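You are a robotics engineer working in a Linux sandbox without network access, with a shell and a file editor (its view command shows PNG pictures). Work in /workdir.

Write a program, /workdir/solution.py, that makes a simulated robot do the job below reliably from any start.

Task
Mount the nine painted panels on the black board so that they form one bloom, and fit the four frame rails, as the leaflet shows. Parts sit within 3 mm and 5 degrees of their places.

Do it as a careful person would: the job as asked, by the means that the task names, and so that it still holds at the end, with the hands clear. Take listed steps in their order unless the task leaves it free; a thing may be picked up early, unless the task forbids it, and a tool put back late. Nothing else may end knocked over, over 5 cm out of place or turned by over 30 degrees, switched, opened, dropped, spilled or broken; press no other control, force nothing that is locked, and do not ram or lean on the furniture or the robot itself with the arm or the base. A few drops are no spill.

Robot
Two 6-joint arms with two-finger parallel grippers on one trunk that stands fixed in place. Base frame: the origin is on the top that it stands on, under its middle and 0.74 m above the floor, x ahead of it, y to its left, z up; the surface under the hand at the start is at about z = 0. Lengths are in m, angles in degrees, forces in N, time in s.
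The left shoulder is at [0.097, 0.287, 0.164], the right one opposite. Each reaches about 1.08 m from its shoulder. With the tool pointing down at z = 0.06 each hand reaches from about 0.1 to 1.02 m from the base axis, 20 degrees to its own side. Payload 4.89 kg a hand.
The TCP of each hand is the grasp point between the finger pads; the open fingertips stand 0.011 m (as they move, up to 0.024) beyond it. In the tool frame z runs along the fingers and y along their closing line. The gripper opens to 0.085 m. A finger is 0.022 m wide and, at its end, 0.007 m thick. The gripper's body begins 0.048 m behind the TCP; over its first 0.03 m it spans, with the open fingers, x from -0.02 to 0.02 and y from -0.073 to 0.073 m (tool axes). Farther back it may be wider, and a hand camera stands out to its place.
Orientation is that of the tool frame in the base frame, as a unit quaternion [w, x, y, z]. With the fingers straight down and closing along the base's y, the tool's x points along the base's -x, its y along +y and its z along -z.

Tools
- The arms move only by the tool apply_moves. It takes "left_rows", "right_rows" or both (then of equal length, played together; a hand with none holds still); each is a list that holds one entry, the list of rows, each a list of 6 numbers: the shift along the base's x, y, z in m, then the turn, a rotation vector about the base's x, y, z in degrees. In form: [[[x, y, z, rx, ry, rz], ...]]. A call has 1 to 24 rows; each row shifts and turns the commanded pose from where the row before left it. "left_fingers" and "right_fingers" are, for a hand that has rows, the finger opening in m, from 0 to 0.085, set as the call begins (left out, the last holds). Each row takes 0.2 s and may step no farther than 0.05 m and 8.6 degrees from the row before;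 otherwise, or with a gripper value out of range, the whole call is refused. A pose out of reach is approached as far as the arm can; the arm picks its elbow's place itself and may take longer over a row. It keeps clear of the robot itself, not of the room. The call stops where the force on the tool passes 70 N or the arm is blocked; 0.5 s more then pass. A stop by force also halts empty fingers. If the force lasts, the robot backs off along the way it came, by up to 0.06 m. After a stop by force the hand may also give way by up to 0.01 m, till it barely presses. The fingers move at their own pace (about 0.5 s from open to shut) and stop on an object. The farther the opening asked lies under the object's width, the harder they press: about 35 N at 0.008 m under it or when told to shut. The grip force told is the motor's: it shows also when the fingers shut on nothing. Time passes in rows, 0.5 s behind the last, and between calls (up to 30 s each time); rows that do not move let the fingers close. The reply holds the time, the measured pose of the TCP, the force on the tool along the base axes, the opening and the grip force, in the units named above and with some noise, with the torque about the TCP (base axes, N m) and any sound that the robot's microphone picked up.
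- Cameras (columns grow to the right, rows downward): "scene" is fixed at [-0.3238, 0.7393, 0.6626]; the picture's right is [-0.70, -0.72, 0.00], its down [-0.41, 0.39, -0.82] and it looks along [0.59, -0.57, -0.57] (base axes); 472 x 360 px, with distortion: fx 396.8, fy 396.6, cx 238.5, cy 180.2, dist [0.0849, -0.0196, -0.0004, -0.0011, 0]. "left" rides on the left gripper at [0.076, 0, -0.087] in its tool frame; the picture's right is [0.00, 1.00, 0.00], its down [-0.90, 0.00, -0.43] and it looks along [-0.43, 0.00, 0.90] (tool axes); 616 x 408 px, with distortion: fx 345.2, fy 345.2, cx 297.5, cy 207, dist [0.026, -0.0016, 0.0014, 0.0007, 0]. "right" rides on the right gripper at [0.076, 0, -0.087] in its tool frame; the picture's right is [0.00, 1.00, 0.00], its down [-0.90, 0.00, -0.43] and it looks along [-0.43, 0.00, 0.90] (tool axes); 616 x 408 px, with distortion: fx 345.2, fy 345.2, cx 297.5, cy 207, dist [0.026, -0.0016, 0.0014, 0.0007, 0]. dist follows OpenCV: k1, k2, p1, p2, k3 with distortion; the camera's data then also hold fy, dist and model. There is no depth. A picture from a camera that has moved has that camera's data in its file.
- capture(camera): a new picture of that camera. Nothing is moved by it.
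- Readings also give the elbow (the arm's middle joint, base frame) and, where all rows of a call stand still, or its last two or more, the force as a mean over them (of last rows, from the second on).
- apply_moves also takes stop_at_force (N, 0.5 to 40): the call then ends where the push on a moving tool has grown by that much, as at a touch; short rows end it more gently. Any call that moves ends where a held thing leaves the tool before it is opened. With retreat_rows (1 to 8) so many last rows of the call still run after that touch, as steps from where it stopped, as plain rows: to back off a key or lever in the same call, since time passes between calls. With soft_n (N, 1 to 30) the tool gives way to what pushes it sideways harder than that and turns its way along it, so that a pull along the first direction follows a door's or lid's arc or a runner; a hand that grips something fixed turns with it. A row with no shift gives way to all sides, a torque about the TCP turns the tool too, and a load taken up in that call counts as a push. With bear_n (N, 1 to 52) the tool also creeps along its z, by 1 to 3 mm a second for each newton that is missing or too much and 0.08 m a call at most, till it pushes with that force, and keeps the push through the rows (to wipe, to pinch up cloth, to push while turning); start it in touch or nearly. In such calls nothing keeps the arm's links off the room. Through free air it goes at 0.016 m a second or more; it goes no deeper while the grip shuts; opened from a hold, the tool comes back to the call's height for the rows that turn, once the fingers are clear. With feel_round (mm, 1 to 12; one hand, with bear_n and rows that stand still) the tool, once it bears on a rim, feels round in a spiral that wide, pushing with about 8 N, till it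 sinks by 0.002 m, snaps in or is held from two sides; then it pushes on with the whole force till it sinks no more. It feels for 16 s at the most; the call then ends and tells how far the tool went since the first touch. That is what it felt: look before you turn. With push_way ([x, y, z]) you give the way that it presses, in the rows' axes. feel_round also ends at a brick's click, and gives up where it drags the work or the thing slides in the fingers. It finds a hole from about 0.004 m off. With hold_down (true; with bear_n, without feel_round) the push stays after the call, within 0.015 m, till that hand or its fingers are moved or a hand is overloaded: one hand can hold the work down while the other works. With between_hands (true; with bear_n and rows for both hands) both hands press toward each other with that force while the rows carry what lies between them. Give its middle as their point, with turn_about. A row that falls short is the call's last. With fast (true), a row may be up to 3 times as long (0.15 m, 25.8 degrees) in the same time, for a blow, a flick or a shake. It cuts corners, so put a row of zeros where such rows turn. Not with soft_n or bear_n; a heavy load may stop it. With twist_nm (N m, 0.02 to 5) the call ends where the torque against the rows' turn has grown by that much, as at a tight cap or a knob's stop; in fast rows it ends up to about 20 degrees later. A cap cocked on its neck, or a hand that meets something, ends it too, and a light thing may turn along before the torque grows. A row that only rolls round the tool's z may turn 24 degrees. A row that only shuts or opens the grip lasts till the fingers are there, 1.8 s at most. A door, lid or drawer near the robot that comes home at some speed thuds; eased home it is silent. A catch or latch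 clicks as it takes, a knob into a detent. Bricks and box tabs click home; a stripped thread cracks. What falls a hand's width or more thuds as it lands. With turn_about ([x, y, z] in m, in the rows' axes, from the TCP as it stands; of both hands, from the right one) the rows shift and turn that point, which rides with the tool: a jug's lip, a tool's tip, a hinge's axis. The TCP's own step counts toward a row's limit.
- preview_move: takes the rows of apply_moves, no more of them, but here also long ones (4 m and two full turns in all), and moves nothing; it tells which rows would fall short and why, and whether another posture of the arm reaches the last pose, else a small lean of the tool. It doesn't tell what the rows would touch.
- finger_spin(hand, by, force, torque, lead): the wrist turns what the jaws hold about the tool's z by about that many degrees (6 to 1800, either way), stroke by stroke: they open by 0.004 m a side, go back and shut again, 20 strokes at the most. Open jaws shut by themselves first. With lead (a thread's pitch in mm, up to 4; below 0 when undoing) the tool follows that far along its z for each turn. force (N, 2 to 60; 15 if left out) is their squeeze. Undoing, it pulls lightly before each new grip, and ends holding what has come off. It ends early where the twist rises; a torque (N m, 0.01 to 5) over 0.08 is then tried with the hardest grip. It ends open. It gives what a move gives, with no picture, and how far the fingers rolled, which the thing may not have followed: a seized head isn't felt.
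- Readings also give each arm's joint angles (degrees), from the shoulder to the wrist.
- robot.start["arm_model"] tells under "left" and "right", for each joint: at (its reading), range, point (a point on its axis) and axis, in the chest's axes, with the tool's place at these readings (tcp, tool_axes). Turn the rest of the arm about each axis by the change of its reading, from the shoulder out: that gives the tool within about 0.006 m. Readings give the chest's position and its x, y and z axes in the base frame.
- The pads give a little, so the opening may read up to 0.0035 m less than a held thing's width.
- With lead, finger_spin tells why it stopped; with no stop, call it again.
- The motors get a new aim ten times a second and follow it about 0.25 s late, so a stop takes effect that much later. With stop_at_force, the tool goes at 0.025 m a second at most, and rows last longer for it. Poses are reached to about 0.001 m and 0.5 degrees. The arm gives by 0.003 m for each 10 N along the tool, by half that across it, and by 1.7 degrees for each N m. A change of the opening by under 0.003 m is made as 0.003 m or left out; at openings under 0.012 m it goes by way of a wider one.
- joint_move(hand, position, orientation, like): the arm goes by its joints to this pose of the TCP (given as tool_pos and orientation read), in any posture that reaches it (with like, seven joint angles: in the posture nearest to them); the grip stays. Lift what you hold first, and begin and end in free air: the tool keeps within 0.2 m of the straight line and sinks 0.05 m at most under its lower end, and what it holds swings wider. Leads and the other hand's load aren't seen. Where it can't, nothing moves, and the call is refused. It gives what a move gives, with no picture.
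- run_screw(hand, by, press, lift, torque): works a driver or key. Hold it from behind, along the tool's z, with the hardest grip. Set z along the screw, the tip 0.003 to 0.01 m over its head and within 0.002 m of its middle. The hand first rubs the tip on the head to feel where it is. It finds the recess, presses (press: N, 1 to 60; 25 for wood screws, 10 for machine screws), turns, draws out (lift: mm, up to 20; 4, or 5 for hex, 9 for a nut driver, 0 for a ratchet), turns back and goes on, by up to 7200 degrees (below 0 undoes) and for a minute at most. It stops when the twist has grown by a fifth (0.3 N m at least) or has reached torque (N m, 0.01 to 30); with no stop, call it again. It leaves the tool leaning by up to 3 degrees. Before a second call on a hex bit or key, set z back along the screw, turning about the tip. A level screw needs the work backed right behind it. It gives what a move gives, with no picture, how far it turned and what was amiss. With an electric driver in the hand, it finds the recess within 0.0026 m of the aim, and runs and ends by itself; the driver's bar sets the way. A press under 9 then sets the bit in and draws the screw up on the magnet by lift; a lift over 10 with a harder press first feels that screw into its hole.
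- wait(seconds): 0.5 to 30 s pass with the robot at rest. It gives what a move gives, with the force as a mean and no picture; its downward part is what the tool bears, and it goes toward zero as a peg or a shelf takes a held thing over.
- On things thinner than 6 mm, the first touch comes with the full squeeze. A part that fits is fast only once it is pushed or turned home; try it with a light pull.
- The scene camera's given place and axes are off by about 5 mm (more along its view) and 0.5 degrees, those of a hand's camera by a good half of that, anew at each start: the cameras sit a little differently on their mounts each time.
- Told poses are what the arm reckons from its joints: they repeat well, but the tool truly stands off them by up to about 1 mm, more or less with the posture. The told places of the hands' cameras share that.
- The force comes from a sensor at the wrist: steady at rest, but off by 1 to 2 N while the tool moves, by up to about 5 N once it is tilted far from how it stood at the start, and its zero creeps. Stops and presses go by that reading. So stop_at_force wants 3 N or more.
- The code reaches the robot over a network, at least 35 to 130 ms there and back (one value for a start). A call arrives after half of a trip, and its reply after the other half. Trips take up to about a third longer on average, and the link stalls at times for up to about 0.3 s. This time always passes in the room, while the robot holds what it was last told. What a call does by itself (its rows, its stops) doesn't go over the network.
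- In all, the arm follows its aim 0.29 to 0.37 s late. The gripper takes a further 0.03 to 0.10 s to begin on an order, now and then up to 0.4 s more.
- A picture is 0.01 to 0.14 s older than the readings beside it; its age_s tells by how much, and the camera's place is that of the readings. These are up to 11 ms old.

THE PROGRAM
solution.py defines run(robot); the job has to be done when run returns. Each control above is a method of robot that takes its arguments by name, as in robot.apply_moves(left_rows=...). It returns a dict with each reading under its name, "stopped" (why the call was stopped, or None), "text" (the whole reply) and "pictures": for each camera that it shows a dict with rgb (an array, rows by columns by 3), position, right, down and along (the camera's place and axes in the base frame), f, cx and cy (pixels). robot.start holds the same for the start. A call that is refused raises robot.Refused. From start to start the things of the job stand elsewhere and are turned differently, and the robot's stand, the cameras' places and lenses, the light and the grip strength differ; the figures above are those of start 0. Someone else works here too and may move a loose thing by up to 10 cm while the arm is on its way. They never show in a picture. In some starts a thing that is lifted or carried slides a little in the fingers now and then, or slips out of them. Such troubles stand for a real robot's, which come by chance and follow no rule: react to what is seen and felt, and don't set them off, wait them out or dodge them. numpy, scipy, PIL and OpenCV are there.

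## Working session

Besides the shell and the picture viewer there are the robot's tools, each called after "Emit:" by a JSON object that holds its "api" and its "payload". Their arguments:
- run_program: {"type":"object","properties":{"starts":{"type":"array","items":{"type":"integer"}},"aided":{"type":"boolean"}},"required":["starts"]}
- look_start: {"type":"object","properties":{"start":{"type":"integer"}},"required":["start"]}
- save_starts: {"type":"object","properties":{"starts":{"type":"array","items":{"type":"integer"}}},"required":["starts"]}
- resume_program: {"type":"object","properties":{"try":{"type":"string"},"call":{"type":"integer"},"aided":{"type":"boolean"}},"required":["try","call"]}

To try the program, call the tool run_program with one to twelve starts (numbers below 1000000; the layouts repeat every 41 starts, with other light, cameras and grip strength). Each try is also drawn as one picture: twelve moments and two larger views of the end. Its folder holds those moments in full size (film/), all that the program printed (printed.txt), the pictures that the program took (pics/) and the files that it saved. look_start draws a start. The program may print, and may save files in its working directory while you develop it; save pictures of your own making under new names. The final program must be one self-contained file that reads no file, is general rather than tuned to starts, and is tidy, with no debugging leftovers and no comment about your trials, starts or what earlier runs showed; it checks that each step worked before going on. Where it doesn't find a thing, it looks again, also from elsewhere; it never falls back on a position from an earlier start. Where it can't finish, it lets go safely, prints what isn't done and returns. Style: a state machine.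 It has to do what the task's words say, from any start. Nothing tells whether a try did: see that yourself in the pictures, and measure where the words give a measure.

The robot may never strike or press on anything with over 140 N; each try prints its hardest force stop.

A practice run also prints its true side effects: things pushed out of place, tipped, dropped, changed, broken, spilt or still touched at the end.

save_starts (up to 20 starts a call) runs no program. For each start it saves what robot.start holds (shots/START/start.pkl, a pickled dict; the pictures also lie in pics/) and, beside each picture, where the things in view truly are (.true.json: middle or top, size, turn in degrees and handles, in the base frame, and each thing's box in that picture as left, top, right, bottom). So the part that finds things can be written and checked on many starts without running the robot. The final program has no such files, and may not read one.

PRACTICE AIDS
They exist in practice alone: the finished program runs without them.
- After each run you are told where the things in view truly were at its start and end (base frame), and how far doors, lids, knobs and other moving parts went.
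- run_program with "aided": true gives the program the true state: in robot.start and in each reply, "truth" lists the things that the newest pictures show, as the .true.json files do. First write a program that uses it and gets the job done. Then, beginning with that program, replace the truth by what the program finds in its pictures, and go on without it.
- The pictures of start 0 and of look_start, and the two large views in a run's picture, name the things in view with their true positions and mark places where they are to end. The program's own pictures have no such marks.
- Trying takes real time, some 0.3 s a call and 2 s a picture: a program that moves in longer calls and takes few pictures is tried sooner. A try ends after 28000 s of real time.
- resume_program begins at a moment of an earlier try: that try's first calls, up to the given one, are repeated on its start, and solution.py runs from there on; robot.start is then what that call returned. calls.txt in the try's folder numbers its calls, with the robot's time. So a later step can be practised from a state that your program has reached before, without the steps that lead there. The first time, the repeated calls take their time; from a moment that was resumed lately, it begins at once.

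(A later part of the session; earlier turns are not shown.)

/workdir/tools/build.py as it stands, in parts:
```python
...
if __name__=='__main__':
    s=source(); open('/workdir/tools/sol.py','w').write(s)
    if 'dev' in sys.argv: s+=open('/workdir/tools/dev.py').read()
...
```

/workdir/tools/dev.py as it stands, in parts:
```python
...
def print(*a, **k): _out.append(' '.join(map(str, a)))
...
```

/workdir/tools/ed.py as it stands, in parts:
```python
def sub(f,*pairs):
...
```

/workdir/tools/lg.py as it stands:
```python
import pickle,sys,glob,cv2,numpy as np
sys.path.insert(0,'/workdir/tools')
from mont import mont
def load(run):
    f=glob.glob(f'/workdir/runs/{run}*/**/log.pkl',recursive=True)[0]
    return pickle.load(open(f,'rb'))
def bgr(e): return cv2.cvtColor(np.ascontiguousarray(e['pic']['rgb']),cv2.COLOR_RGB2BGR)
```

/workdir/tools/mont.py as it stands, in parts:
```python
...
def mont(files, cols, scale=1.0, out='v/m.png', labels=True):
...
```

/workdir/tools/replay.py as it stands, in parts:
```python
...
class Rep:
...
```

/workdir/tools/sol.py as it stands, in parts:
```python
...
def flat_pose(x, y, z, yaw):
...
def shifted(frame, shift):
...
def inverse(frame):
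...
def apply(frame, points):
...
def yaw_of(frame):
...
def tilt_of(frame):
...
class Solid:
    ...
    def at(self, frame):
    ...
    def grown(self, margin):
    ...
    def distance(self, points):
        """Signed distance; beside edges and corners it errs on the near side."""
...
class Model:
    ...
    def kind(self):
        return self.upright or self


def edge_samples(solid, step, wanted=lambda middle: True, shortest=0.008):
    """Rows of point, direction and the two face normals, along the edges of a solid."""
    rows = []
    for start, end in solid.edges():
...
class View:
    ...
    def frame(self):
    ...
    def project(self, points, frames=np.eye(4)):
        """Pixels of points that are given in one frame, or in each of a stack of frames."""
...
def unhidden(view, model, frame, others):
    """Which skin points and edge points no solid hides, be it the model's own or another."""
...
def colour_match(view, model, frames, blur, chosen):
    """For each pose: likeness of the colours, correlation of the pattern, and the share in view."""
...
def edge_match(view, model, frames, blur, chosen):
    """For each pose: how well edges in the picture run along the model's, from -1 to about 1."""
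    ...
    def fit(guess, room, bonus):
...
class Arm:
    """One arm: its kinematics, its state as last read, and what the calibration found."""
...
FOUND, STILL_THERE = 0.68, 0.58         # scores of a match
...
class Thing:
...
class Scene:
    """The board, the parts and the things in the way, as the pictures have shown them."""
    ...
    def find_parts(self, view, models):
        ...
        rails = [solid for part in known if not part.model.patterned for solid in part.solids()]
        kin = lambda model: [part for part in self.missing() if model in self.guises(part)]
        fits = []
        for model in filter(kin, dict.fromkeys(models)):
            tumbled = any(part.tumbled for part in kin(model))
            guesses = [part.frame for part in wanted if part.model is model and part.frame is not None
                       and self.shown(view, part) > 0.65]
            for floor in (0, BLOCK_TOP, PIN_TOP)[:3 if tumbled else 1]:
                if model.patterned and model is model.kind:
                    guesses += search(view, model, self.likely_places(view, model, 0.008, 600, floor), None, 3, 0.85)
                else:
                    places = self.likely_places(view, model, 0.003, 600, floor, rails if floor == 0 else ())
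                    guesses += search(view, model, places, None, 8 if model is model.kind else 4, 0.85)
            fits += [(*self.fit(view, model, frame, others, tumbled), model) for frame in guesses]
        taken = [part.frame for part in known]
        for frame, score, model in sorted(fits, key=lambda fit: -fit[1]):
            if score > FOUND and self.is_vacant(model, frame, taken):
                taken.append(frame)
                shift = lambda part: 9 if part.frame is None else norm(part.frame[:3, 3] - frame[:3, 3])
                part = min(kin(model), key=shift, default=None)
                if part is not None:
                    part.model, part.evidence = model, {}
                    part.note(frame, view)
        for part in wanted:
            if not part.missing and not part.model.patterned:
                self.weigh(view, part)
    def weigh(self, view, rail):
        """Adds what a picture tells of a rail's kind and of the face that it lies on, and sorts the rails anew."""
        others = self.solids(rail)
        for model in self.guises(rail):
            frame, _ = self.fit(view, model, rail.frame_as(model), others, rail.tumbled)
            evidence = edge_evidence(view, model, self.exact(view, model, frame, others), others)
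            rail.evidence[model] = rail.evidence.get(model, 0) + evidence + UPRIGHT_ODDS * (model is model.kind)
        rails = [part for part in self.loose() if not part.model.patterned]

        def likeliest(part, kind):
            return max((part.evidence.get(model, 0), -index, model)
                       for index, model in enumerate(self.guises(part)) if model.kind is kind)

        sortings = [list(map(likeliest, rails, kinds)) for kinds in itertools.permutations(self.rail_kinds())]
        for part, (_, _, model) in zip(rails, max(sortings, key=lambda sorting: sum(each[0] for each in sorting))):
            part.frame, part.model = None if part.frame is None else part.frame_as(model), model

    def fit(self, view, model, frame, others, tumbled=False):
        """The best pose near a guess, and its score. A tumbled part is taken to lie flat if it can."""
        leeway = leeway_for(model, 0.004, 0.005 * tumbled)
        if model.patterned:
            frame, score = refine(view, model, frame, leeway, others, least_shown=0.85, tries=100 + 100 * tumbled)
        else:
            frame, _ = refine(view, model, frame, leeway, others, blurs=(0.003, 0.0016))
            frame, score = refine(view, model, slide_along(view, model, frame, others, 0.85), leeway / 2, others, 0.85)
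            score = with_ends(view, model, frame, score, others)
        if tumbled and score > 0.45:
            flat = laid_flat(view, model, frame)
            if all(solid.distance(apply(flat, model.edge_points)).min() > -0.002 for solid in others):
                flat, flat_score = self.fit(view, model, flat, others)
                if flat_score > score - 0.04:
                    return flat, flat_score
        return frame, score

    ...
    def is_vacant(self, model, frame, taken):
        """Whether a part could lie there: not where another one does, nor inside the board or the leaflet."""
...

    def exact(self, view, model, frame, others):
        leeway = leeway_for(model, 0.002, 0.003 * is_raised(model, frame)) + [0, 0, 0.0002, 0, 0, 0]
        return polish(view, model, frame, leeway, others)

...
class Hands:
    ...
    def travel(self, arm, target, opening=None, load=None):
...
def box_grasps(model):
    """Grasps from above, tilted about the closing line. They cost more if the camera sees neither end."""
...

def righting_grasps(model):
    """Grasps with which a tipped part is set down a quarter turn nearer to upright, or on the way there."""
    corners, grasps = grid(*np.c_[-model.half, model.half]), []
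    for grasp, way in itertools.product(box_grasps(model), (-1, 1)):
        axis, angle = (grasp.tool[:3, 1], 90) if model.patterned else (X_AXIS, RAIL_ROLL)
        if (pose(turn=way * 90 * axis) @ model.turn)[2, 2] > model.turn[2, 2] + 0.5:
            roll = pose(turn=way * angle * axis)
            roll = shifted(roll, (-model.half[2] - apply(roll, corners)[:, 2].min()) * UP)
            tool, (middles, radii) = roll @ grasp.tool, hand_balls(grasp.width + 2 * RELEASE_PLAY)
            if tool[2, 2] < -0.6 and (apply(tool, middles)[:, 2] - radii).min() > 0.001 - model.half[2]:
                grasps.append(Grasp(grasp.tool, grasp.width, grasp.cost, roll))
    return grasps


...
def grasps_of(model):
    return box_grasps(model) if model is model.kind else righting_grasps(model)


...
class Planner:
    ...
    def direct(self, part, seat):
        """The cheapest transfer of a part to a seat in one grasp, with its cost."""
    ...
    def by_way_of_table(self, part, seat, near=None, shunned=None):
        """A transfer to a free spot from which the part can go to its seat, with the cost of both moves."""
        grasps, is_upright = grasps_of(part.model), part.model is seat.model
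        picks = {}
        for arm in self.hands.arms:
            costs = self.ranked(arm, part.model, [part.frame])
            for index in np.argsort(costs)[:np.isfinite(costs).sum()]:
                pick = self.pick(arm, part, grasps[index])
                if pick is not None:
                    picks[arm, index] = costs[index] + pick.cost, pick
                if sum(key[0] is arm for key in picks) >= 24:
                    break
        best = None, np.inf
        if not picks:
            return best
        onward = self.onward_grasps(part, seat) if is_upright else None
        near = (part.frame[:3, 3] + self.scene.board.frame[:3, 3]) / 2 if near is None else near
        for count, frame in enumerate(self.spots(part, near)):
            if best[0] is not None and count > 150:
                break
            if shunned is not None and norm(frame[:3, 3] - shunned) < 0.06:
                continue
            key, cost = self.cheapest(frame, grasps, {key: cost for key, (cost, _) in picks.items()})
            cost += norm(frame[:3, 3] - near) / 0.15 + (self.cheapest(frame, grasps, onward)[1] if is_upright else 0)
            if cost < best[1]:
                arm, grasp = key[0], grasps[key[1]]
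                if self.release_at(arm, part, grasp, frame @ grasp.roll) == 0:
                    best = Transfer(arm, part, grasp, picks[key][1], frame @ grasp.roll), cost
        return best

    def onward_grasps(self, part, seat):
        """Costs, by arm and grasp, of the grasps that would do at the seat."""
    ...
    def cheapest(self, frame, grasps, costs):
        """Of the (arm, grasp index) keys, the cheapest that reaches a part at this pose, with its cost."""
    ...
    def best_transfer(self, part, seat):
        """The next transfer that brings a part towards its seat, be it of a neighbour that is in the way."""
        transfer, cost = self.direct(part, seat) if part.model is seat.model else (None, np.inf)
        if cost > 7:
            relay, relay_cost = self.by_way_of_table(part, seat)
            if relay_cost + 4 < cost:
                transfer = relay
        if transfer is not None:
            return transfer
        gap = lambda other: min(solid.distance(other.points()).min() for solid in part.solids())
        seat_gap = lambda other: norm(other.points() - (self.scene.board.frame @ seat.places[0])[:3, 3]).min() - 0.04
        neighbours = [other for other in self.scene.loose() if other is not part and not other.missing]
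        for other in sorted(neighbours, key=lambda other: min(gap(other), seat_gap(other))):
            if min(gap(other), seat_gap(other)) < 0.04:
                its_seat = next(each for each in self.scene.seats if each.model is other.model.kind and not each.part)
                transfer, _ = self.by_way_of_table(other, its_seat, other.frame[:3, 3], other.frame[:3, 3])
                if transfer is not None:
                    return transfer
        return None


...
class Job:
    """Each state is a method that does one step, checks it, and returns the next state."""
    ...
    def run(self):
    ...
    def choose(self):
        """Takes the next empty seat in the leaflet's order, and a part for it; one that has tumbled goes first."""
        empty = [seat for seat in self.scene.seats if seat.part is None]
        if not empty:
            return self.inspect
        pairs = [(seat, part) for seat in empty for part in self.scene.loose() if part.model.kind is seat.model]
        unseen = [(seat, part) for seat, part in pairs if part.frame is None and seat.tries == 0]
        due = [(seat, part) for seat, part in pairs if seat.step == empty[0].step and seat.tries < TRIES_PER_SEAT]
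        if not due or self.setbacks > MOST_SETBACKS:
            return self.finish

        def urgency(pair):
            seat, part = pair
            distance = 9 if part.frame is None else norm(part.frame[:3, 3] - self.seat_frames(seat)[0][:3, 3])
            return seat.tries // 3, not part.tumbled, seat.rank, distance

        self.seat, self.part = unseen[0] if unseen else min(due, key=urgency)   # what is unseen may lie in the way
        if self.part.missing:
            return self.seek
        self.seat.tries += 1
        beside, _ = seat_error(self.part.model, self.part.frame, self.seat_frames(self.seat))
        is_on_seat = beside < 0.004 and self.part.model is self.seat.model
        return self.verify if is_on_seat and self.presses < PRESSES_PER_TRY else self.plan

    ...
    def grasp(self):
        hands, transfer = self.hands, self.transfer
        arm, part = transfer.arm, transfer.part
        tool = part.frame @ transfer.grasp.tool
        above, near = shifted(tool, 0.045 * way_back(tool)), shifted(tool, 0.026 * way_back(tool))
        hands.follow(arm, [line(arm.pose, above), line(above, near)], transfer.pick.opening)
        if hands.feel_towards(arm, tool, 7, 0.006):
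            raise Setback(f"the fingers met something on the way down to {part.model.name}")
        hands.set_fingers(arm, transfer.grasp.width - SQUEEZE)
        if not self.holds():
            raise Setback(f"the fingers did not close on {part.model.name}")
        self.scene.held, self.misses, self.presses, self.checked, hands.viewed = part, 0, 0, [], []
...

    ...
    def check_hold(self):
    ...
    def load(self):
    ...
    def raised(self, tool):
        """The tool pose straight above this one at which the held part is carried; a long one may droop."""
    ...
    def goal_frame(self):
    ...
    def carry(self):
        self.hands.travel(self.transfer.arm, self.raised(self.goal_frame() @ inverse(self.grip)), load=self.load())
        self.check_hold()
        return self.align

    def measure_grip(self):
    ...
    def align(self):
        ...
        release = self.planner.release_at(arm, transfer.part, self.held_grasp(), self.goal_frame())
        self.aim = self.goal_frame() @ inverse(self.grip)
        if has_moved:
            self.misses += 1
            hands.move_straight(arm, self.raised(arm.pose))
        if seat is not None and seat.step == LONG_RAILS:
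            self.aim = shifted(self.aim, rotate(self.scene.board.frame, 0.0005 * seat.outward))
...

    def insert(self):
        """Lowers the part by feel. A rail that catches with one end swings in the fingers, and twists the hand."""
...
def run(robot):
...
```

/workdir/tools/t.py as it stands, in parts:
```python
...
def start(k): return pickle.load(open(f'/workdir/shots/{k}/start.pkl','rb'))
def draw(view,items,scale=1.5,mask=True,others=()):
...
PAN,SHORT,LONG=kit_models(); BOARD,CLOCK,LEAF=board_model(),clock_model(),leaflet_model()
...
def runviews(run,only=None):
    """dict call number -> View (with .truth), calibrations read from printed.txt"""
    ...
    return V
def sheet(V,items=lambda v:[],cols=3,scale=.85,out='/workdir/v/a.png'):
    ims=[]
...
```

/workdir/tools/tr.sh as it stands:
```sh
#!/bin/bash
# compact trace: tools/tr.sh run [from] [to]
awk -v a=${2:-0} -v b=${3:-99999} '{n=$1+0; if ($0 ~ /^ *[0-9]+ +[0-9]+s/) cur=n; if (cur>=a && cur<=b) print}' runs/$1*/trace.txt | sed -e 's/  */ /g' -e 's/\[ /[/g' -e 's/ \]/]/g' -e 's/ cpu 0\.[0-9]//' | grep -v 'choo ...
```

```bash
cd /workdir && cat > tools/x.py <<'EOF'
from replay import *
import sol
note=sol.Thing.note
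def n2(s,f,v):
    note(s,f,v)
    if s.model.name=='panel 7': print(R.n,'note',s.model.kind.tipped.index(s.model) if s.model.upright else 'up',f[:3,3],round(yaw_of(f)),round(tilt_of(f),1),round(s.detail))
sol.Thing.note=n2
R=Rep('025',420); J=sol.Job(R)
try: J.run()
except End: pass
EOF
python3 tools/x.py; python3 tools/calls.py 025 398 418
```

```text
seek: panel 7 is nowhere to be seen
grasp: the fingers did not close on panel 1
216 note 4 [0.333 0.032 0.031] 0 10.6 1972
242 note 4 [0.325 0.03  0.025] -1 11.3 1923
291 note 4 [0.323 0.038 0.022] 3 21.4 1742
315 note 4 [0.324 0.033 0.018] -3 19.7 1705
plan: no way to take panel 7 to its seat
398 note 0 [0.238 0.203 0.019] 132 0.0 1095
405 note 0 [0.237 0.203 0.019] 133 0.0 1374
align: panel 7 has swung too far in the fingers
398 capture 
399 preview_move every row is in reach
400 preview_move every row is in reach
401 preview_move every row is in reach
402 850.6 left 24 [ 14.2 185.7   0.  -36.1  54.8 133. ] {'left_fingers': 0.055} -> [311.2 203.2 155.1] [-0.174, 0.074, 0.96, -0.205] F [-2.4, 1.3, -1.2] T [-0.2, -0.24, 0.15] w 0.0551 0.1  []
403 853.9 left 13 [  5.5  71.9 -33.4  12.7  37.5  37.6] {'left_fingers': 0.055} -> [315.9 275.1 122.3] [-0.392, -0.323, 0.848, -0.15] F [-2.8, 2.9, -1.0] T [-0.34, -0.17, 0.38] w 0.0551 0.0  []
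404 wait 
405 capture 
406 861.1 left 6 [-34.6 -29.1 -51.8  -6.3   6.2   2.5] {'left_fingers': 0.055} -> [281.7 246.4  69.9] [-0.452, -0.328, 0.808, -0.187] F [-2.9, 2.4, -1.3] T [-0.26, -0.1, 0.39] w 0.0551 0.1  []
407 863.8 left 9 [-30.6 -30.2 -25.3  -0.   -0.1  -0.1] {'stop_at_force': 7} -> [251.7 215.3  44.7] [-0.452, -0.328, 0.808, -0.187] F [-3.1, 2.7, -1.1] T [-0.29, -0.14, 0.43] w 0.0551 0.0  []
408 865.6 left 4 [0. 0. 0. 0. 0. 0.] {'left_fingers': 0.022} -> [250.8 215.6  45. ] [-0.452, -0.328, 0.808, -0.187] F [-3.2, 3.6, 0.2] T [-0.29, -0.19, 0.46] w 0.0328 36.6  []
409 867.1 left 4 [ 0.   0.  49.7  0.   0.   0. ] {} -> [250.8 215.7  94.8] [-0.452, -0.328, 0.808, -0.187] F [-3.4, 2.3, -1.3] T [-0.26, -0.17, 0.43] w 0.0328 36.4  []
410 preview_move every row is in reach
411 872.9 left 24 [-40.1 -18.8   0.   62.7 -68.   -9.4] {} -> [211.  196.4  94.6] [0.276, -0.247, 0.927, 0.061] F [2.0, -1.9, 0.9] T [0.18, 0.32, 0.19] w 0.0328 36.4  []
412 875.1 left 7 [ -5.1  -2.4 -21.2   4.9  -5.4   0.5] {} -> [206.  193.9  73.3] [0.33, -0.241, 0.908, 0.088] F [2.0, -2.2, 1.4] T [0.18, 0.39, 0.24] w 0.0328 36.8  []
413 wait 
414 capture 
415 878.3 left 3 [ 0.   0.  13.4  0.   0.   0. ] {} -> [206.1 193.9  86.7] [0.33, -0.244, 0.908, 0.089] F [1.4, -2.5, 0.7] T [0.21, 0.22, 0.23] w 0.0328 36.7  []
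416 883.2 left 21 [  0.    0.  -60.5   0.    0.    0. ] {'stop_at_force': 12} -> [205.9 194.2  26.2] [0.33, -0.244, 0.908, 0.089] F [2.0, -2.2, 1.7] T [0.12, 0.36, 0.25] w 0.0328 36.5  []
417 885.0 left 4 [0. 0. 0. 0. 0. 0.] {'left_fingers': 0.0375} -> [205.9 194.2  26.2] [0.33, -0.244, 0.908, 0.089] F [2.1, -2.2, 1.8] T [0.11, 0.37, 0.25] w 0.038 0.1  []
418 886.8 left 5 [ 0.   0.  78.8  0.   0.   0. ] {} -> [205.7 194.  104.7] [0.33, -0.244, 0.908, 0.089] F [1.8, -2.2, 0.9] T [0.18, 0.28, 0.24] w 0.038 0.1  []
```

```bash
cd /workdir && cat > tools/x.py <<'EOF'
from t import *
sc=Scene([Arm(h,start(0)) for h in('left','right')])
V=runviews('025',[398,405,414,216,291]); m=PAN[2,0].tipped[0]; ims=[]
def crop(v,items,c,r=70,S=3):
    im=draw(v,items,S,False); u=(v.project(np.array([c]))[0]*S).astype(int); im=cv2.copyMakeBorder(im,*[r*S]*4,cv2.BORDER_CONSTANT); return im[u[1]:u[1]+2*r*S,u[0]:u[0]+2*r*S]
f0=flat_pose(.238,.203,.019,134)
for n in (398,405):
    v=V[n]
    for tum in (False,True):
        f,s=sc.fit(v,m,f0,[],tum); ch=unhidden(v,m,f,[]); l,p,sh=colour_match(v,m,f[None],.0008,ch[0]); e=edge_match(v,m,f[None],.0008,ch[1])
        print(n,tum,f[:3,3],yaw_of(f),tilt_of(f),s,l,p,e)
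    ims.append(crop(v,[(m,f0)],f0[:3,3]))
v=V[414]; ims.append(crop(v,[],[.231,.209,.056]))
for n in (216,291): ims.append(crop(V[n],[],[.327,.034,.02]))
mont(ims,3,1,'/workdir/v/a.png')
EOF
python3 tools/x.py
```

```text
398 False [0.238 0.203 0.019] 131.98457105664764 0.0 0.7864819743401792 [0.656] [0.886] [0.819]
398 True [0.238 0.203 0.019] 131.99227924638288 8.537736462515939e-07 0.7864053510169311 [0.658] [0.887] [0.817]
405 False [0.237 0.203 0.019] 132.96543452206515 0.0 0.7106835398960432 [0.629] [0.696] [0.803]
405 True [0.237 0.202 0.02 ] 133.3060898451005 10.195112543488401 0.7641747980500709 [0.706] [0.745] [0.835]
```

View /workdir/v/a.png

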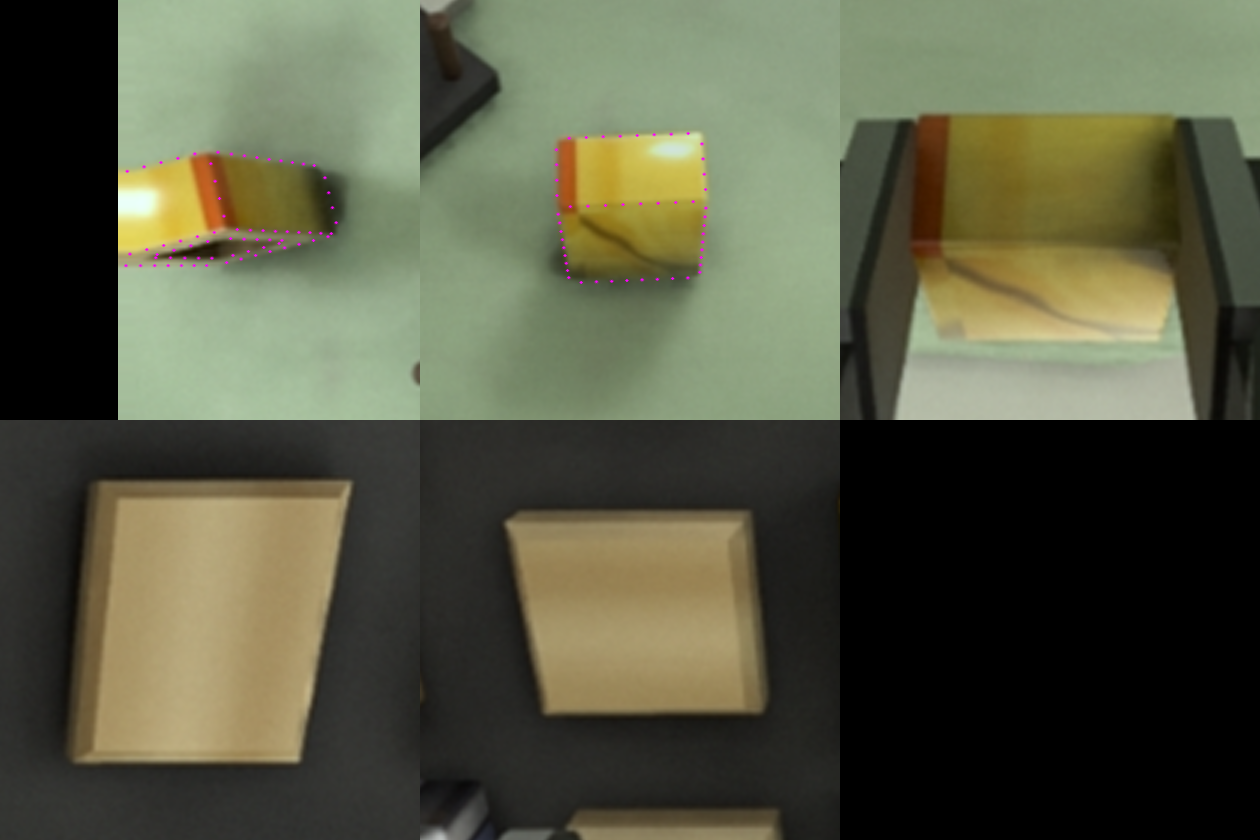

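```bash
cd /workdir && cat > /tmp/e.py <<'EOF'
import sys; sys.path.insert(0,'/workdir/tools')
from ed import *
sub('b_models','''        return self.upright or self
''','''        return self.upright or self

    @property
    def is_tipped(self):
        return self.upright is not None
''')
sub('e_scene',
'if model.patterned and model is model.kind:','if model.patterned and not model.is_tipped:',
'8 if model is model.kind else 4','4 if model.is_tipped else 8',
'UPRIGHT_ODDS * (model is model.kind)','UPRIGHT_ODDS * (not model.is_tipped)',
'''            if all(solid.distance(apply(flat, model.edge_points)).min() > -0.002 for solid in others):
                flat, flat_score = self.fit(view, model, flat, others)
                if flat_score > score - 0.04:
                    return flat, flat_score
''','''            gap = min((solid.distance(apply(flat, model.edge_points)).min() for solid in others), default=1)
            if gap > -0.002:
                flat, flat_score = self.fit(view, model, flat, others)
                if flat_score > score - (0.04 if gap < 0.005 else 0.15):        # a tilted part leans on something
                    return flat, flat_score
''',
'''            if score > FOUND and self.is_vacant(model, frame, taken):
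''','''            if score > FOUND and self.is_vacant(model, frame, taken) and not self.board_shows(view, model, frame):
''',
'''    def exact(self''','''    def board_shows(self, view, model, frame):
        """Whether the picture shows edges of the board that a part at this pose would hide."""
        board, cover = self.board, [solid.at(frame).grown(0.001) for solid in model.solids]
        hidden = np.setdiff1d(*(unhidden(view, board.model, board.frame, solids)[1] for solids in ((), cover)))
        return edge_match(view, board.model, board.frame[None], 0.001, hidden)[0] > 0.45

    def exact(self''')
sub('g_grasps','box_grasps(model) if model is model.kind else righting_grasps(model)','righting_grasps(model) if model.is_tipped else box_grasps(model)',
'grasps, is_upright = grasps_of(part.model), part.model is seat.model','grasps, is_tipped = grasps_of(part.model), part.model.is_tipped',
'self.onward_grasps(part, seat) if is_upright else None','None if is_tipped else self.onward_grasps(part, seat)',
'(self.cheapest(frame, grasps, onward)[1] if is_upright else 0)','(0 if is_tipped else self.cheapest(frame, grasps, onward)[1])',
'self.direct(part, seat) if part.model is seat.model else (None, np.inf)','(None, np.inf) if part.model.is_tipped else self.direct(part, seat)')
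sub('h_job','beside < 0.004 and self.part.model is self.seat.model','beside < 0.004 and not self.part.model.is_tipped',
'''        arm, part = transfer.arm, transfer.part
        was_tipped = part.model is not part.model.kind
''','''        arm, part, was_tipped = transfer.arm, transfer.part, transfer.part.model.is_tipped
''',
'''        self.hands.travel(self.transfer.arm, self.raised(self.goal_frame() @ inverse(self.grip)), load=self.load())
        self.check_hold()
        return self.align
''','''        self.aim = self.goal_frame() @ inverse(self.grip)
        self.hands.travel(self.transfer.arm, self.raised(self.aim), load=self.load())
        self.check_hold()
        return self.insert if self.transfer.part.model.is_tipped else self.align
''')
EOF
python3 /tmp/e.py; cat > tools/x.py <<'EOF'
from t import *
sc=Scene([Arm(h,start(0)) for h in('left','right')])
V=runviews('025',[216,242,291,315]); m=PAN[2,0].tipped[4]
for (n,v),c in zip(V.items(),[(.333,.032,.031),(.325,.03,.025),(.323,.038,.022),(.324,.033,.018)]):
    sc.board.frame=v.arm.board; f=flat_pose(*c,0)
    board=sc.board; cover=[s.at(f).grown(.001) for s in m.solids]
    hidden = np.setdiff1d(*(unhidden(v, board.model, board.frame, solids)[1] for solids in ((), cover)))
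    print(n,len(hidden),edge_match(v, board.model, board.frame[None], 0.001, hidden), sc.board_shows(v,m,shifted(f,[0,.3,0])))
EOF
python3 tools/x.py; python3 tools/build.py dev drop
```

```text
216 71 [0.938] False
242 55 [0.917] False
291 71 [0.938] False
315 69 [0.935] False
```

```bash
cd /workdir && cat > /tmp/e.py <<'EOF'
import sys; sys.path.insert(0,'/workdir/tools')
from ed import *
sub('e_scene','''            if score > FOUND and self.is_vacant(model, frame, taken) and not self.board_shows(view, model, frame):
''','''            is_block = model.is_tipped and self.board_shows(view, model, frame)
            if score > FOUND and self.is_vacant(model, frame, taken) and not is_block:
''','hidden)[0] > 0.45','hidden)[0] > 0.6')
EOF
python3 /tmp/e.py; python3 tools/build.py dev drop
```

```text
(no output)
```

Emit:
{"api": "run_program", "payload": {"starts": [445,446,448,449], "aided": true}}

```text
start 445: the program ran to its end; ended at 2627 s after 1243 calls; force stops 0; side effects: none; picture: runs/026_start445/film.png
truly, at the start (base frame, m): painted panel middle [0.108, 0.003, 0.009], turned 164.0 degrees; painted panel middle [0.298, 0.453, 0.009], turned 40.0 degrees; painted panel middle [0.599, 0.197, 0.009], turned -35.0 degrees; painted panel middle [0.324, 0.171, 0.009], turned 94.0 degrees; painted panel middle [0.419, 0.292, 0.009], turned -20.0 degrees; painted panel middle [0.389, 0.209, 0.009], turned -94.0 degrees; painted panel middle [0.336, 0.34, 0.009], turned 161.0 degrees; painted panel middle [0.489, 0.216, 0.009], turned -103.0 degrees; short frame rail middle [0.396, -0.192, 0.011], turned -170.0 degrees; long frame rail middle [0.316, -0.253, 0.011], turned 2.0 degrees; short frame rail middle [0.332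, -0.296, 0.011], turned 0.0 degrees; long frame rail middle [0.359, -0.338, 0.011], turned 2.0 degrees; framing leaflet middle [0.66, -0.151, 0.133], turned -96.0 degrees; back board middle [0.332, -0.02, 0.016], turned -90.0 degrees
truly, at the end (base frame, m): painted panel middle [0.388, 0.044, 0.018], turned -90.0 degrees; painted panel middle [0.387, -0.016, 0.018], turned -90.0 degrees; painted panel middle [0.387, -0.081, 0.018], turned -90.0 degrees; painted panel middle [0.327, 0.044, 0.018], turned -90.0 degrees; painted panel middle [0.327, -0.016, 0.018], turned -90.0 degrees; painted panel middle [0.326, -0.081, 0.018], turned -90.0 degrees; painted panel middle [0.272, 0.045, 0.018], turned -90.0 degrees; painted panel middle [0.271, -0.016, 0.018], turned -90.0 degrees; painted panel middle [0.271, -0.081, 0.018], turned -91.0 degrees; short frame rail middle [0.332, -0.126, 0.02], turned 0.0 degrees; long frame rail middle [0.234, -0.02, 0.02], turned 90.0 degrees; short frame rail middle [0.333, 0.085, 0.02], turned 179.0 degrees; long frame rail middle [0.35, -0.196, 0.009], turned 180.0 degrees; poured clock face middle [0.337, -0.48, 0.034], turned -70.0 degrees; drying puck middle [0.337, -0.48, 0.015], turned -90.0 degrees; clock case middle [0.357, -0.7, 0.021], turned -90.0 degrees
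1243 calls 2626.5 s; misses 0 presses 0 | grasp: the fingers did not close on panel 7 / carry: dropped / carry: dropped / carry: dropped / carry: dropped / approach: the left arm did not get through: stopped in row 7 (left hand): the arm was bloc / carry: dropped / carry: no clear way for the left arm / carry: dropped / carry: dropped / carry: dropped / plan: no way to take long rail to its seat / Not done: far long rail

start 446: the program ran to its end; ended at 1404 s after 686 calls; force stops 0; side effects: pic panel7 on the floor; picture: runs/026_start446/film.png
truly, at the start (base frame, m): painted panel middle [0.499, 0.046, 0.009], turned -95.0 degrees; painted panel middle [0.472, 0.252, 0.009], turned 34.0 degrees; painted panel middle [0.489, 0.152, 0.009], turned -140.0 degrees; painted panel middle [0.334, 0.232, 0.009], turned -174.0 degrees; painted panel middle [0.121, -0.016, 0.009], turned -164.0 degrees; painted panel middle [0.307, 0.47, 0.009], turned 28.0 degrees; painted panel middle [0.452, 0.477, 0.009], turned -173.0 degrees; painted panel middle [0.103, 0.197, 0.009], turned -16.0 degrees; painted panel middle [0.233, 0.246, 0.009], turned -41.0 degrees; short frame rail middle [0.358, -0.146, 0.011], turned 2.0 degrees; long frame rail middle [0.342, -0.2, 0.011], turned -5.0 degrees; short frame rail middle [0.336, -0.244, 0.011], turned 0.0 degrees; long frame rail middle [0.324, -0.289, 0.011], turned 2.0 degrees; framing leaflet middle [0.647, -0.032, 0.133], turned -92.0 degrees; back board middle [0.332, 0.03, 0.016], turned -90.0 degrees
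truly, at the end (base frame, m): painted panel middle [0.387, 0.095, 0.018], turned -90.0 degrees; painted panel middle [0.387, 0.034, 0.018], turned -90.0 degrees; painted panel middle [0.386, -0.031, 0.018], turned -90.0 degrees; painted panel middle [0.326, 0.094, 0.018], turned -90.0 degrees; painted panel middle [0.327, 0.034, 0.018], turned -90.0 degrees; painted panel middle [0.326, -0.03, 0.018], turned -90.0 degrees; painted panel middle [0.271, 0.035, 0.018], turned -90.0 degrees; painted panel middle [0.271, -0.03, 0.018], turned -91.0 degrees; short frame rail middle [0.358, -0.146, 0.011], turned 2.0 degrees; long frame rail middle [0.342, -0.2, 0.011], turned -5.0 degrees; short frame rail middle [0.336, -0.244, 0.011], turned 0.0 degrees; long frame rail middle [0.324, -0.289, 0.011], turned 2.0 degrees; poured clock face middle [0.337, -0.43, 0.034], turned -70.0 degrees; drying puck middle [0.337, -0.43, 0.015], turned -90.0 degrees; clock case middle [0.357, -0.65, 0.021], turned -90.0 degrees
686 calls 1404.0 s; misses 0 presses 0 | grasp: the fingers met something on the way down to panel 1 / carry: dropped / carry: dropped / carry: dropped / approach: the left arm did not get through: out of reach / carry: dropped / grasp: the fingers did not close on panel 7 / grasp: the fingers did not close on panel 7 / grasp: the fingers did not close on panel 7 / grasp: the fingers did not close on panel 7 / grasp: the fingers did not close on panel 7 / Not done: panel 7, left short rail, right short rail, far long rail, near long rail

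start 448: the program ran to its end; ended at 953 s after 501 calls; force stops 0; side effects: none; picture: runs/026_start448/film.png
truly, at the start (base frame, m): painted panel middle [0.272, 0.29, 0.009], turned -121.0 degrees; painted panel middle [0.485, 0.361, 0.009], turned -125.0 degrees; painted panel middle [0.21, 0.386, 0.009], turned -20.0 degrees; painted panel middle [0.418, 0.216, 0.009], turned 145.0 degrees; painted panel middle [0.485, 0.474, 0.009], turned -105.0 degrees; painted panel middle [0.497, 0.178, 0.009], turned -59.0 degrees; painted panel middle [0.374, 0.478, 0.009], turned -32.0 degrees; painted panel middle [0.406, 0.41, 0.009], turned -15.0 degrees; short frame rail middle [0.415, -0.133, 0.011], turned 7.0 degrees; long frame rail middle [0.3, -0.2, 0.011], turned -4.0 degrees; short frame rail middle [0.345, -0.264, 0.011], turned 3.0 degrees; long frame rail middle [0.49, -0.306, 0.011], turned 178.0 degrees; framing leaflet middle [0.645, 0.027, 0.133], turned -91.0 degrees; poured clock face middle [0.337, -0.43, 0.034], turned -70.0 degrees; back board middle [0.332, 0.03, 0.016], turned -90.0 degrees
truly, at the end (base frame, m): painted panel middle [0.176, 0.314, 0.019], turned -38.0 degrees; painted panel middle [0.388, 0.035, 0.018], turned -90.0 degrees; painted panel middle [0.387, -0.031, 0.018], turned -90.0 degrees; painted panel middle [0.327, 0.095, 0.018], turned -90.0 degrees; painted panel middle [0.327, 0.035, 0.018], turned -90.0 degrees; painted panel middle [0.327, -0.03, 0.018], turned -90.0 degrees; painted panel middle [0.271, 0.095, 0.018], turned -90.0 degrees; painted panel middle [0.271, 0.034, 0.018], turned -90.0 degrees; painted panel middle [0.272, -0.03, 0.018], turned -90.0 degrees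; short frame rail middle [0.415, -0.133, 0.011], turned 7.0 degrees; long frame rail middle [0.3, -0.2, 0.011], turned -4.0 degrees; short frame rail middle [0.345, -0.264, 0.011], turned 3.0 degrees; long frame rail middle [0.49, -0.306, 0.011], turned 178.0 degrees; poured clock face middle [0.337, -0.43, 0.034], turned -70.0 degrees; drying puck middle [0.337, -0.43, 0.015], turned -90.0 degrees; back board middle [0.332, 0.03, 0.016], turned -90.0 degrees
501 calls 952.7 s; misses 0 presses 0 | carry: dropped / plan: no way to take panel 1 to its seat / carry: dropped / carry: dropped / carry: dropped / plan: no way to take panel 3 to its seat / plan: no way to take panel 1 to its seat / plan: no way to take panel 1 to its seat / plan: no way to take panel 1 to its seat / Not done: panel 1, left short rail, right short rail, far long rail, near long rail

start 449: the program ran to its end; ended at 2363 s after 1177 calls; force stops 0; side effects: none; picture: runs/026_start449/film.png
truly, at the start (base frame, m): painted panel middle [0.297, 0.178, 0.009], turned -96.0 degrees; painted panel middle [0.184, 0.225, 0.009], turned 142.0 degrees; painted panel middle [0.074, 0.288, 0.009], turned 18.0 degrees; painted panel middle [0.447, -0.004, 0.009], turned -48.0 degrees; painted panel middle [0.459, 0.221, 0.009], turned 109.0 degrees; painted panel middle [0.517, 0.337, 0.009], turned 141.0 degrees; painted panel middle [0.271, 0.436, 0.009], turned -16.0 degrees; painted panel middle [0.337, 0.243, 0.009], turned -28.0 degrees; short frame rail middle [0.262, -0.176, 0.011], turned -6.0 degrees; long frame rail middle [0.295, -0.238, 0.011], turned 1.0 degrees; short frame rail middle [0.352, -0.293, 0.011], turned 177.0 degrees; long frame rail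 middle [0.282, -0.352, 0.011], turned 171.0 degrees; framing leaflet middle [0.607, -0.091, 0.133], turned -86.0 degrees; poured clock face middle [0.287, -0.48, 0.034], turned -70.0 degrees; back board middle [0.282, -0.02, 0.016], turned -90.0 degrees
truly, at the end (base frame, m): painted panel middle [0.338, 0.044, 0.018], turned -91.0 degrees; painted panel middle [0.337, -0.016, 0.018], turned -90.0 degrees; painted panel middle [0.337, -0.081, 0.018], turned -90.0 degrees; painted panel middle [0.277, 0.044, 0.018], turned -90.0 degrees; painted panel middle [0.277, -0.015, 0.018], turned -90.0 degrees; painted panel middle [0.277, -0.08, 0.018], turned -90.0 degrees; painted panel middle [0.222, 0.044, 0.018], turned -90.0 degrees; painted panel middle [0.222, -0.015, 0.018], turned -90.0 degrees; painted panel middle [0.221, -0.08, 0.018], turned -90.0 degrees; short frame rail middle [0.281, -0.126, 0.02], turned 0.0 degrees; long frame rail middle [0.38, -0.022, 0.02], turned 90.0 degrees; short frame rail middle [0.283, 0.084, 0.02], turned 0.0 degrees; long frame rail middle [0.139, -0.17, 0.009], turned -62.0 degrees; poured clock face middle [0.287, -0.481, 0.034], turned -70.0 degrees; drying puck middle [0.287, -0.48, 0.015], turned -90.0 degrees
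1177 calls 2362.8 s; misses 0 presses 0 | grasp: the fingers did not close on panel 1 / carry: dropped / carry: dropped / carry: dropped / carry: dropped / carry: dropped / carry: dropped / carry: dropped / Not done: near long rail
```

```bash
cd /workdir && cat > tools/dr.sh <<'EOF'
#!/bin/bash
W=${W:-200} /workdir/tools/tr.sh "$@" | grep -v "insert>\|grasp>lift\|check_entry>release\|align>insert\|recover>let_go\|let_go>choose\|verify>choose\|choose>seek\|carry: dropped" | sed -e 's/missing | //' -e 's/ | [ls]\[.*//' -e 's/ open 0.0[0-9]* out 0.000 rel 0.0//'
EOF
chmod +x tools/dr.sh; tools/dr.sh 026_start446 60 | head -64
```

```text
 65 164s cpu10.1 survey>choose s[1378, 967] l[790, 991] l[517, 852] s[458, 376]
 87 164s plan>approach left panel 1 at [0.498 0.045 0.009] w 0.038 tilt 0 cost 0.0 SEAT
 87 173s approach>grasp err [-0.3 -0.8 -0.2] -0.3 tilt 0.0/0
grasp: the fingers met something on the way down to panel 1
 97 183s seek>choose panel 1 [0.502 -0.007 0.009] yaw -8 err [-0.4 -0.5 -0.] -0.1 tilt 0.0/0
 101 183s plan>approach left panel 1 at [0.502 -0.007 0.009] w 0.038 tilt 0 cost 0.0 SEAT
 101 188s approach>grasp err [-0.3 -0.6 -0.3] -0.0 tilt 0.0/0
 DROPPED panel 1 
 115 208s cpu 1.4 seek>choose panel 1 [0.517 0.025 0.009] yaw -10 err [0. -0.3 0.] -1.1 tilt 0.0/0
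 119 208s plan>approach left panel 1 at [0.517 0.025 0.009] w 0.038 tilt 0 cost 0.0 SEAT
 119 214s cpu 3.9 approach>grasp err [0.1 -0. -0.2] -0.9 tilt 0.0/0
 143 241s plan>approach left panel 3 at [0.489 0.152 0.009] w 0.048 tilt 0 cost 0.0 SEAT
 143 246s approach>grasp err [-0.2 -0.2 -0.3] -0.3 tilt 0.0/0
 DROPPED panel 3 
 157 265s cpu 2.2 seek>choose panel 3 [0.484 0.142 0.009] yaw -52 err [-0.2 -0.2 0.] -0.8 tilt 0.0/0
 161 265s plan>approach left panel 3 at [0.484 0.142 0.009] w 0.043 tilt 0 cost 0.0 SEAT
 161 274s cpu 4.2 approach>grasp err [0.3 -0.5 -0.3] 0.3 tilt 0.0/0
 185 302s plan>approach left panel 9 at [0.233 0.247 0.009] w 0.033 tilt 10 cost 1.0 SEAT
 185 310s approach>grasp err [-0.5 -0.4 -0.2] -0.1 tilt 0.0/0
 DROPPED panel 9 
 199 328s cpu10.2 seek>choose panel 9 TIPPED4 [0.178 0.307 0.009] yaw 48 err [0.1 -0.7 0.] 179.1 tilt 0.0/180
 203 328s cpu 2.1 plan>approach left panel 9 TIPPED4 at [0.178 0.307 0.009] w 0.033 tilt 40 cost 4.0 RELAY [0.23 0.21 0.024]
 203 344s cpu 3.6 approach>grasp err [0.2 -0.3 -0.2] 179.2 tilt 0.0/180
 220 431s cpu46.7 seek>choose panel 9 TIPPED0 [0.231 0.21 0.024] yaw 120 err [-0. -0.3 -0.] 179.6 tilt 0.0/90
 240 431s cpu 1.6 plan>approach left panel 9 TIPPED0 at [0.231 0.21 0.024] w 0.033 tilt 50 cost 5.0 RELAY [0.23 0.21 0.009]
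approach: the left arm did not get through: out of reach
 245 451s plan>approach left panel 7 at [0.453 0.478 0.009] w 0.038 tilt 0 cost 0.0 SEAT
 245 456s cpu 3.6 approach>grasp err [0.3 0.2 -0.2] 0.4 tilt 0.0/0
 DROPPED panel 7 
 258 718s cpu173.5 seek>choose panel 7 TIPPED0 [0.276 -0.195 0.015] yaw 176 err [-153. -1127.8 738.5] -102.0 tilt 1.8/180
 336 718s cpu 1.5 plan>approach right panel 7 TIPPED0 at [0.276 -0.195 0.015] w 0.033 tilt 40 cost 4.6 RELAY [0.17 -0.12 0.009]
 336 735s cpu 2.2 approach>grasp err [-153. -1127.8 738.5] -102.0 tilt 1.8/180
grasp: the fingers did not close on panel 7
 347 756s cpu 9.4 seek>choose panel 7 TIPPED0 [0.418 -0.208 0.014] yaw 174 err [-11.2 -1141.2 736.9] -104.4 tilt 4.5/180
 352 756s cpu 1.8 plan>approach left panel 7 TIPPED0 at [0.418 -0.208 0.014] w 0.033 tilt 50 cost 8.3 RELAY [0.17 -0.09 0.009]
 352 790s cpu 2.9 approach>choose err [-10.4 -1141.6 737.8] -104.2 tilt 4.8/180
 363 790s plan>approach left panel 4 at [0.334 0.232 0.009] w 0.038 tilt 0 cost 0.0 SEAT
 363 802s approach>grasp err [-0.3 0.1 -0.3] 0.4 tilt 0.0/0
 388 828s plan>approach left panel 2 at [0.472 0.252 0.009] w 0.043 tilt 0 cost 0.0 SEAT
 388 833s approach>grasp err [-0.4 0.1 -0.3] 0.7 tilt 0.0/0
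 413 860s plan>approach left panel 8 at [0.102 0.197 0.009] w 0.058 tilt 10 cost 1.0 SEAT
 413 871s approach>grasp err [-0.4 -0.1 -0.3] -0.3 tilt 0.0/0
 440 898s plan>approach left panel 6 at [0.307 0.47 0.009] w 0.048 tilt 10 cost 1.0 SEAT
 440 905s approach>grasp err [-0.2 -0.3 -0.5] -0.4 tilt 0.0/0
 465 934s plan>approach left panel 5 at [0.121 -0.016 0.009] w 0.054 tilt 0 cost 0.6055 SEAT
 465 944s approach>grasp err [-0.8 0. -0.5] 0.3 tilt 0.0/0
 490 968s cpu 1.4 plan>approach left panel 9 TIPPED0 at [0.23 0.209 0.024] w 0.033 tilt 40 cost 4.6 RELAY [0.29 0.209 0.009]
 490 976s cpu 4.0 approach>grasp err [-0.8 -0.5 -0.2] -179.7 tilt 0.0/90
 507 1008s cpu 1.6 seek>choose panel 9 [0.291 0.209 0.009] yaw -90 err [0.2 -0.4 -0.] 0.1 tilt 0.0/0
 511 1008s plan>approach left panel 9 at [0.291 0.209 0.009] w 0.048 tilt 0 cost 0.6055 SEAT
 511 1016s cpu 3.8 approach>grasp err [-0.2 0.3 -0.3] 0.1 tilt 0.0/0
 535 1045s cpu 1.6 plan>approach right panel 7 TIPPED0 at [0.419 -0.209 0.015] w 0.033 tilt 40 cost 4.6 RELAY [0.17 -0.121 0.009]
 535 1060s cpu 2.5 approach>choose err [-9.9 -1141.9 738.6] -103.4 tilt 12.9/180
 543 1060s cpu 1.3 plan>approach right panel 7 TIPPED0 at [0.419 -0.209 0.016] w 0.033 tilt 40 cost 7.3 RELAY [0.17 -0.12 0.009]
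 543 1074s cpu 2.4 approach>grasp err [-9.8 -1142. 739.2] -102.4 tilt 12.1/180
grasp: the fingers did not close on panel 7
 556 1130s cpu30.1 seek>choose panel 7 TIPPED0 [0.297 -0.149 0.015] yaw -177 err [-132.1 -1081.7 738.2] -94.6 tilt 8.2/180
 574 1130s cpu 1.2 plan>approach right panel 7 TIPPED0 at [0.297 -0.149 0.015] w 0.033 tilt 40 cost 7.3 RELAY [0.17 -0.12 0.009]
 574 1146s cpu 2.4 approach>choose err [-132.1 -1082.1 738.9] -94.5 tilt 4.3/180
 580 1146s cpu 1.4 plan>approach left panel 7 TIPPED0 at [0.297 -0.149 0.016] w 0.033 tilt 50 cost 8.3 RELAY [0.17 -0.09 0.009]
 580 1165s cpu 2.2 approach>choose err [-132.2 -1082.8 740.] -95.7 tilt 9.3/180
 589 1165s cpu 1.3 plan>approach left panel 7 TIPPED0 at [0.297 -0.15 0.017] w 0.033 tilt 40 cost 4.6 RELAY [0.14 -0.06 0.009]
 589 1178s cpu 2.1 approach>grasp err [-132.2 -1083.1 740.2] -93.7 tilt 8.8/180
grasp: the fingers did not close on panel 7
```

```bash
cd /workdir && tools/dr.sh 026_start448 60 | grep -i "panel [13]\|plan:" | head -30
```

```text
 91 180s plan>approach left panel 1 at [0.271 0.289 0.009] w 0.038 tilt 10 cost 1.0 SEAT
 DROPPED panel 1 
 104 203s cpu 5.0 seek>choose panel 1 TIPPED0 [0.176 0.315 0.019] yaw -128 err [-0.1 0.5 -0.] 179.7 tilt 0.0/90
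 108 203s cpu 2.0 plan>approach left panel 3 at [0.209 0.386 0.009] w 0.043 tilt 30 cost 3.0 RELAY [0.29 0.39 0.009]
plan: no way to take panel 1 to its seat
 141 265s cpu19.2 seek>choose missing panel 1 | panel 7 TIPPED3 [0.464 0.174 0.016] yaw 59 err [-0.2 0.3 -0.5] -0.1 tilt 0.0/90
 191 377s plan>approach left panel 3 at [0.29 0.39 0.009] w 0.048 tilt 10 cost 1.0 SEAT
 DROPPED panel 3 
 204 400s cpu 5.8 seek>choose panel 3 TIPPED4 [0.244 0.303 0.009] yaw -151 err [-0.2 0.2 0.] 179.1 tilt 0.0/180
 208 400s cpu 2.4 plan>approach left panel 3 TIPPED4 at [0.244 0.303 0.009] w 0.048 tilt 40 cost 4.0 RELAY [0.2 0.21 0.022]
 226 445s cpu11.0 seek>choose panel 3 TIPPED2 [0.201 0.211 0.022] yaw 30 err [0.1 -0.4 -0.5] 0.3 tilt 0.0/90
 230 445s cpu 1.5 plan>approach left panel 3 TIPPED2 at [0.201 0.211 0.022] w 0.048 tilt 50 cost 5.0 RELAY [0.23 0.21 0.009]
 260 513s cpu 7.1 seek>choose missing panel 3 | panel 9 TIPPED0 [0.396 0.429 0.018] yaw -178 err [2.3 -0.8 0.9] 91.0 tilt 15.5/90
 270 565s cpu21.8 seek>choose missing panel 3 | panel 9 TIPPED0 [0.393 0.43 0.024] yaw 0 err [-0.9 0.5 7.] -90.7 tilt 0.0/90
plan: no way to take panel 3 to its seat
plan: no way to take panel 1 to its seat
 471 904s plan>approach left panel 3 at [0.229 0.209 0.009] w 0.048 tilt 0 cost 0.6055 SEAT
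plan: no way to take panel 1 to its seat
 495 943s cpu 5.9 seek>choose panel 1 TIPPED0 [0.176 0.315 0.019] yaw -129 err [0.1 0.9 0.] 179.4 tilt 0.0/90
plan: no way to take panel 1 to its seat
 499 943s choose>finish panel 1 try 14
Not done: panel 1, left short rail, right short rail, far long rail, near long rail
```

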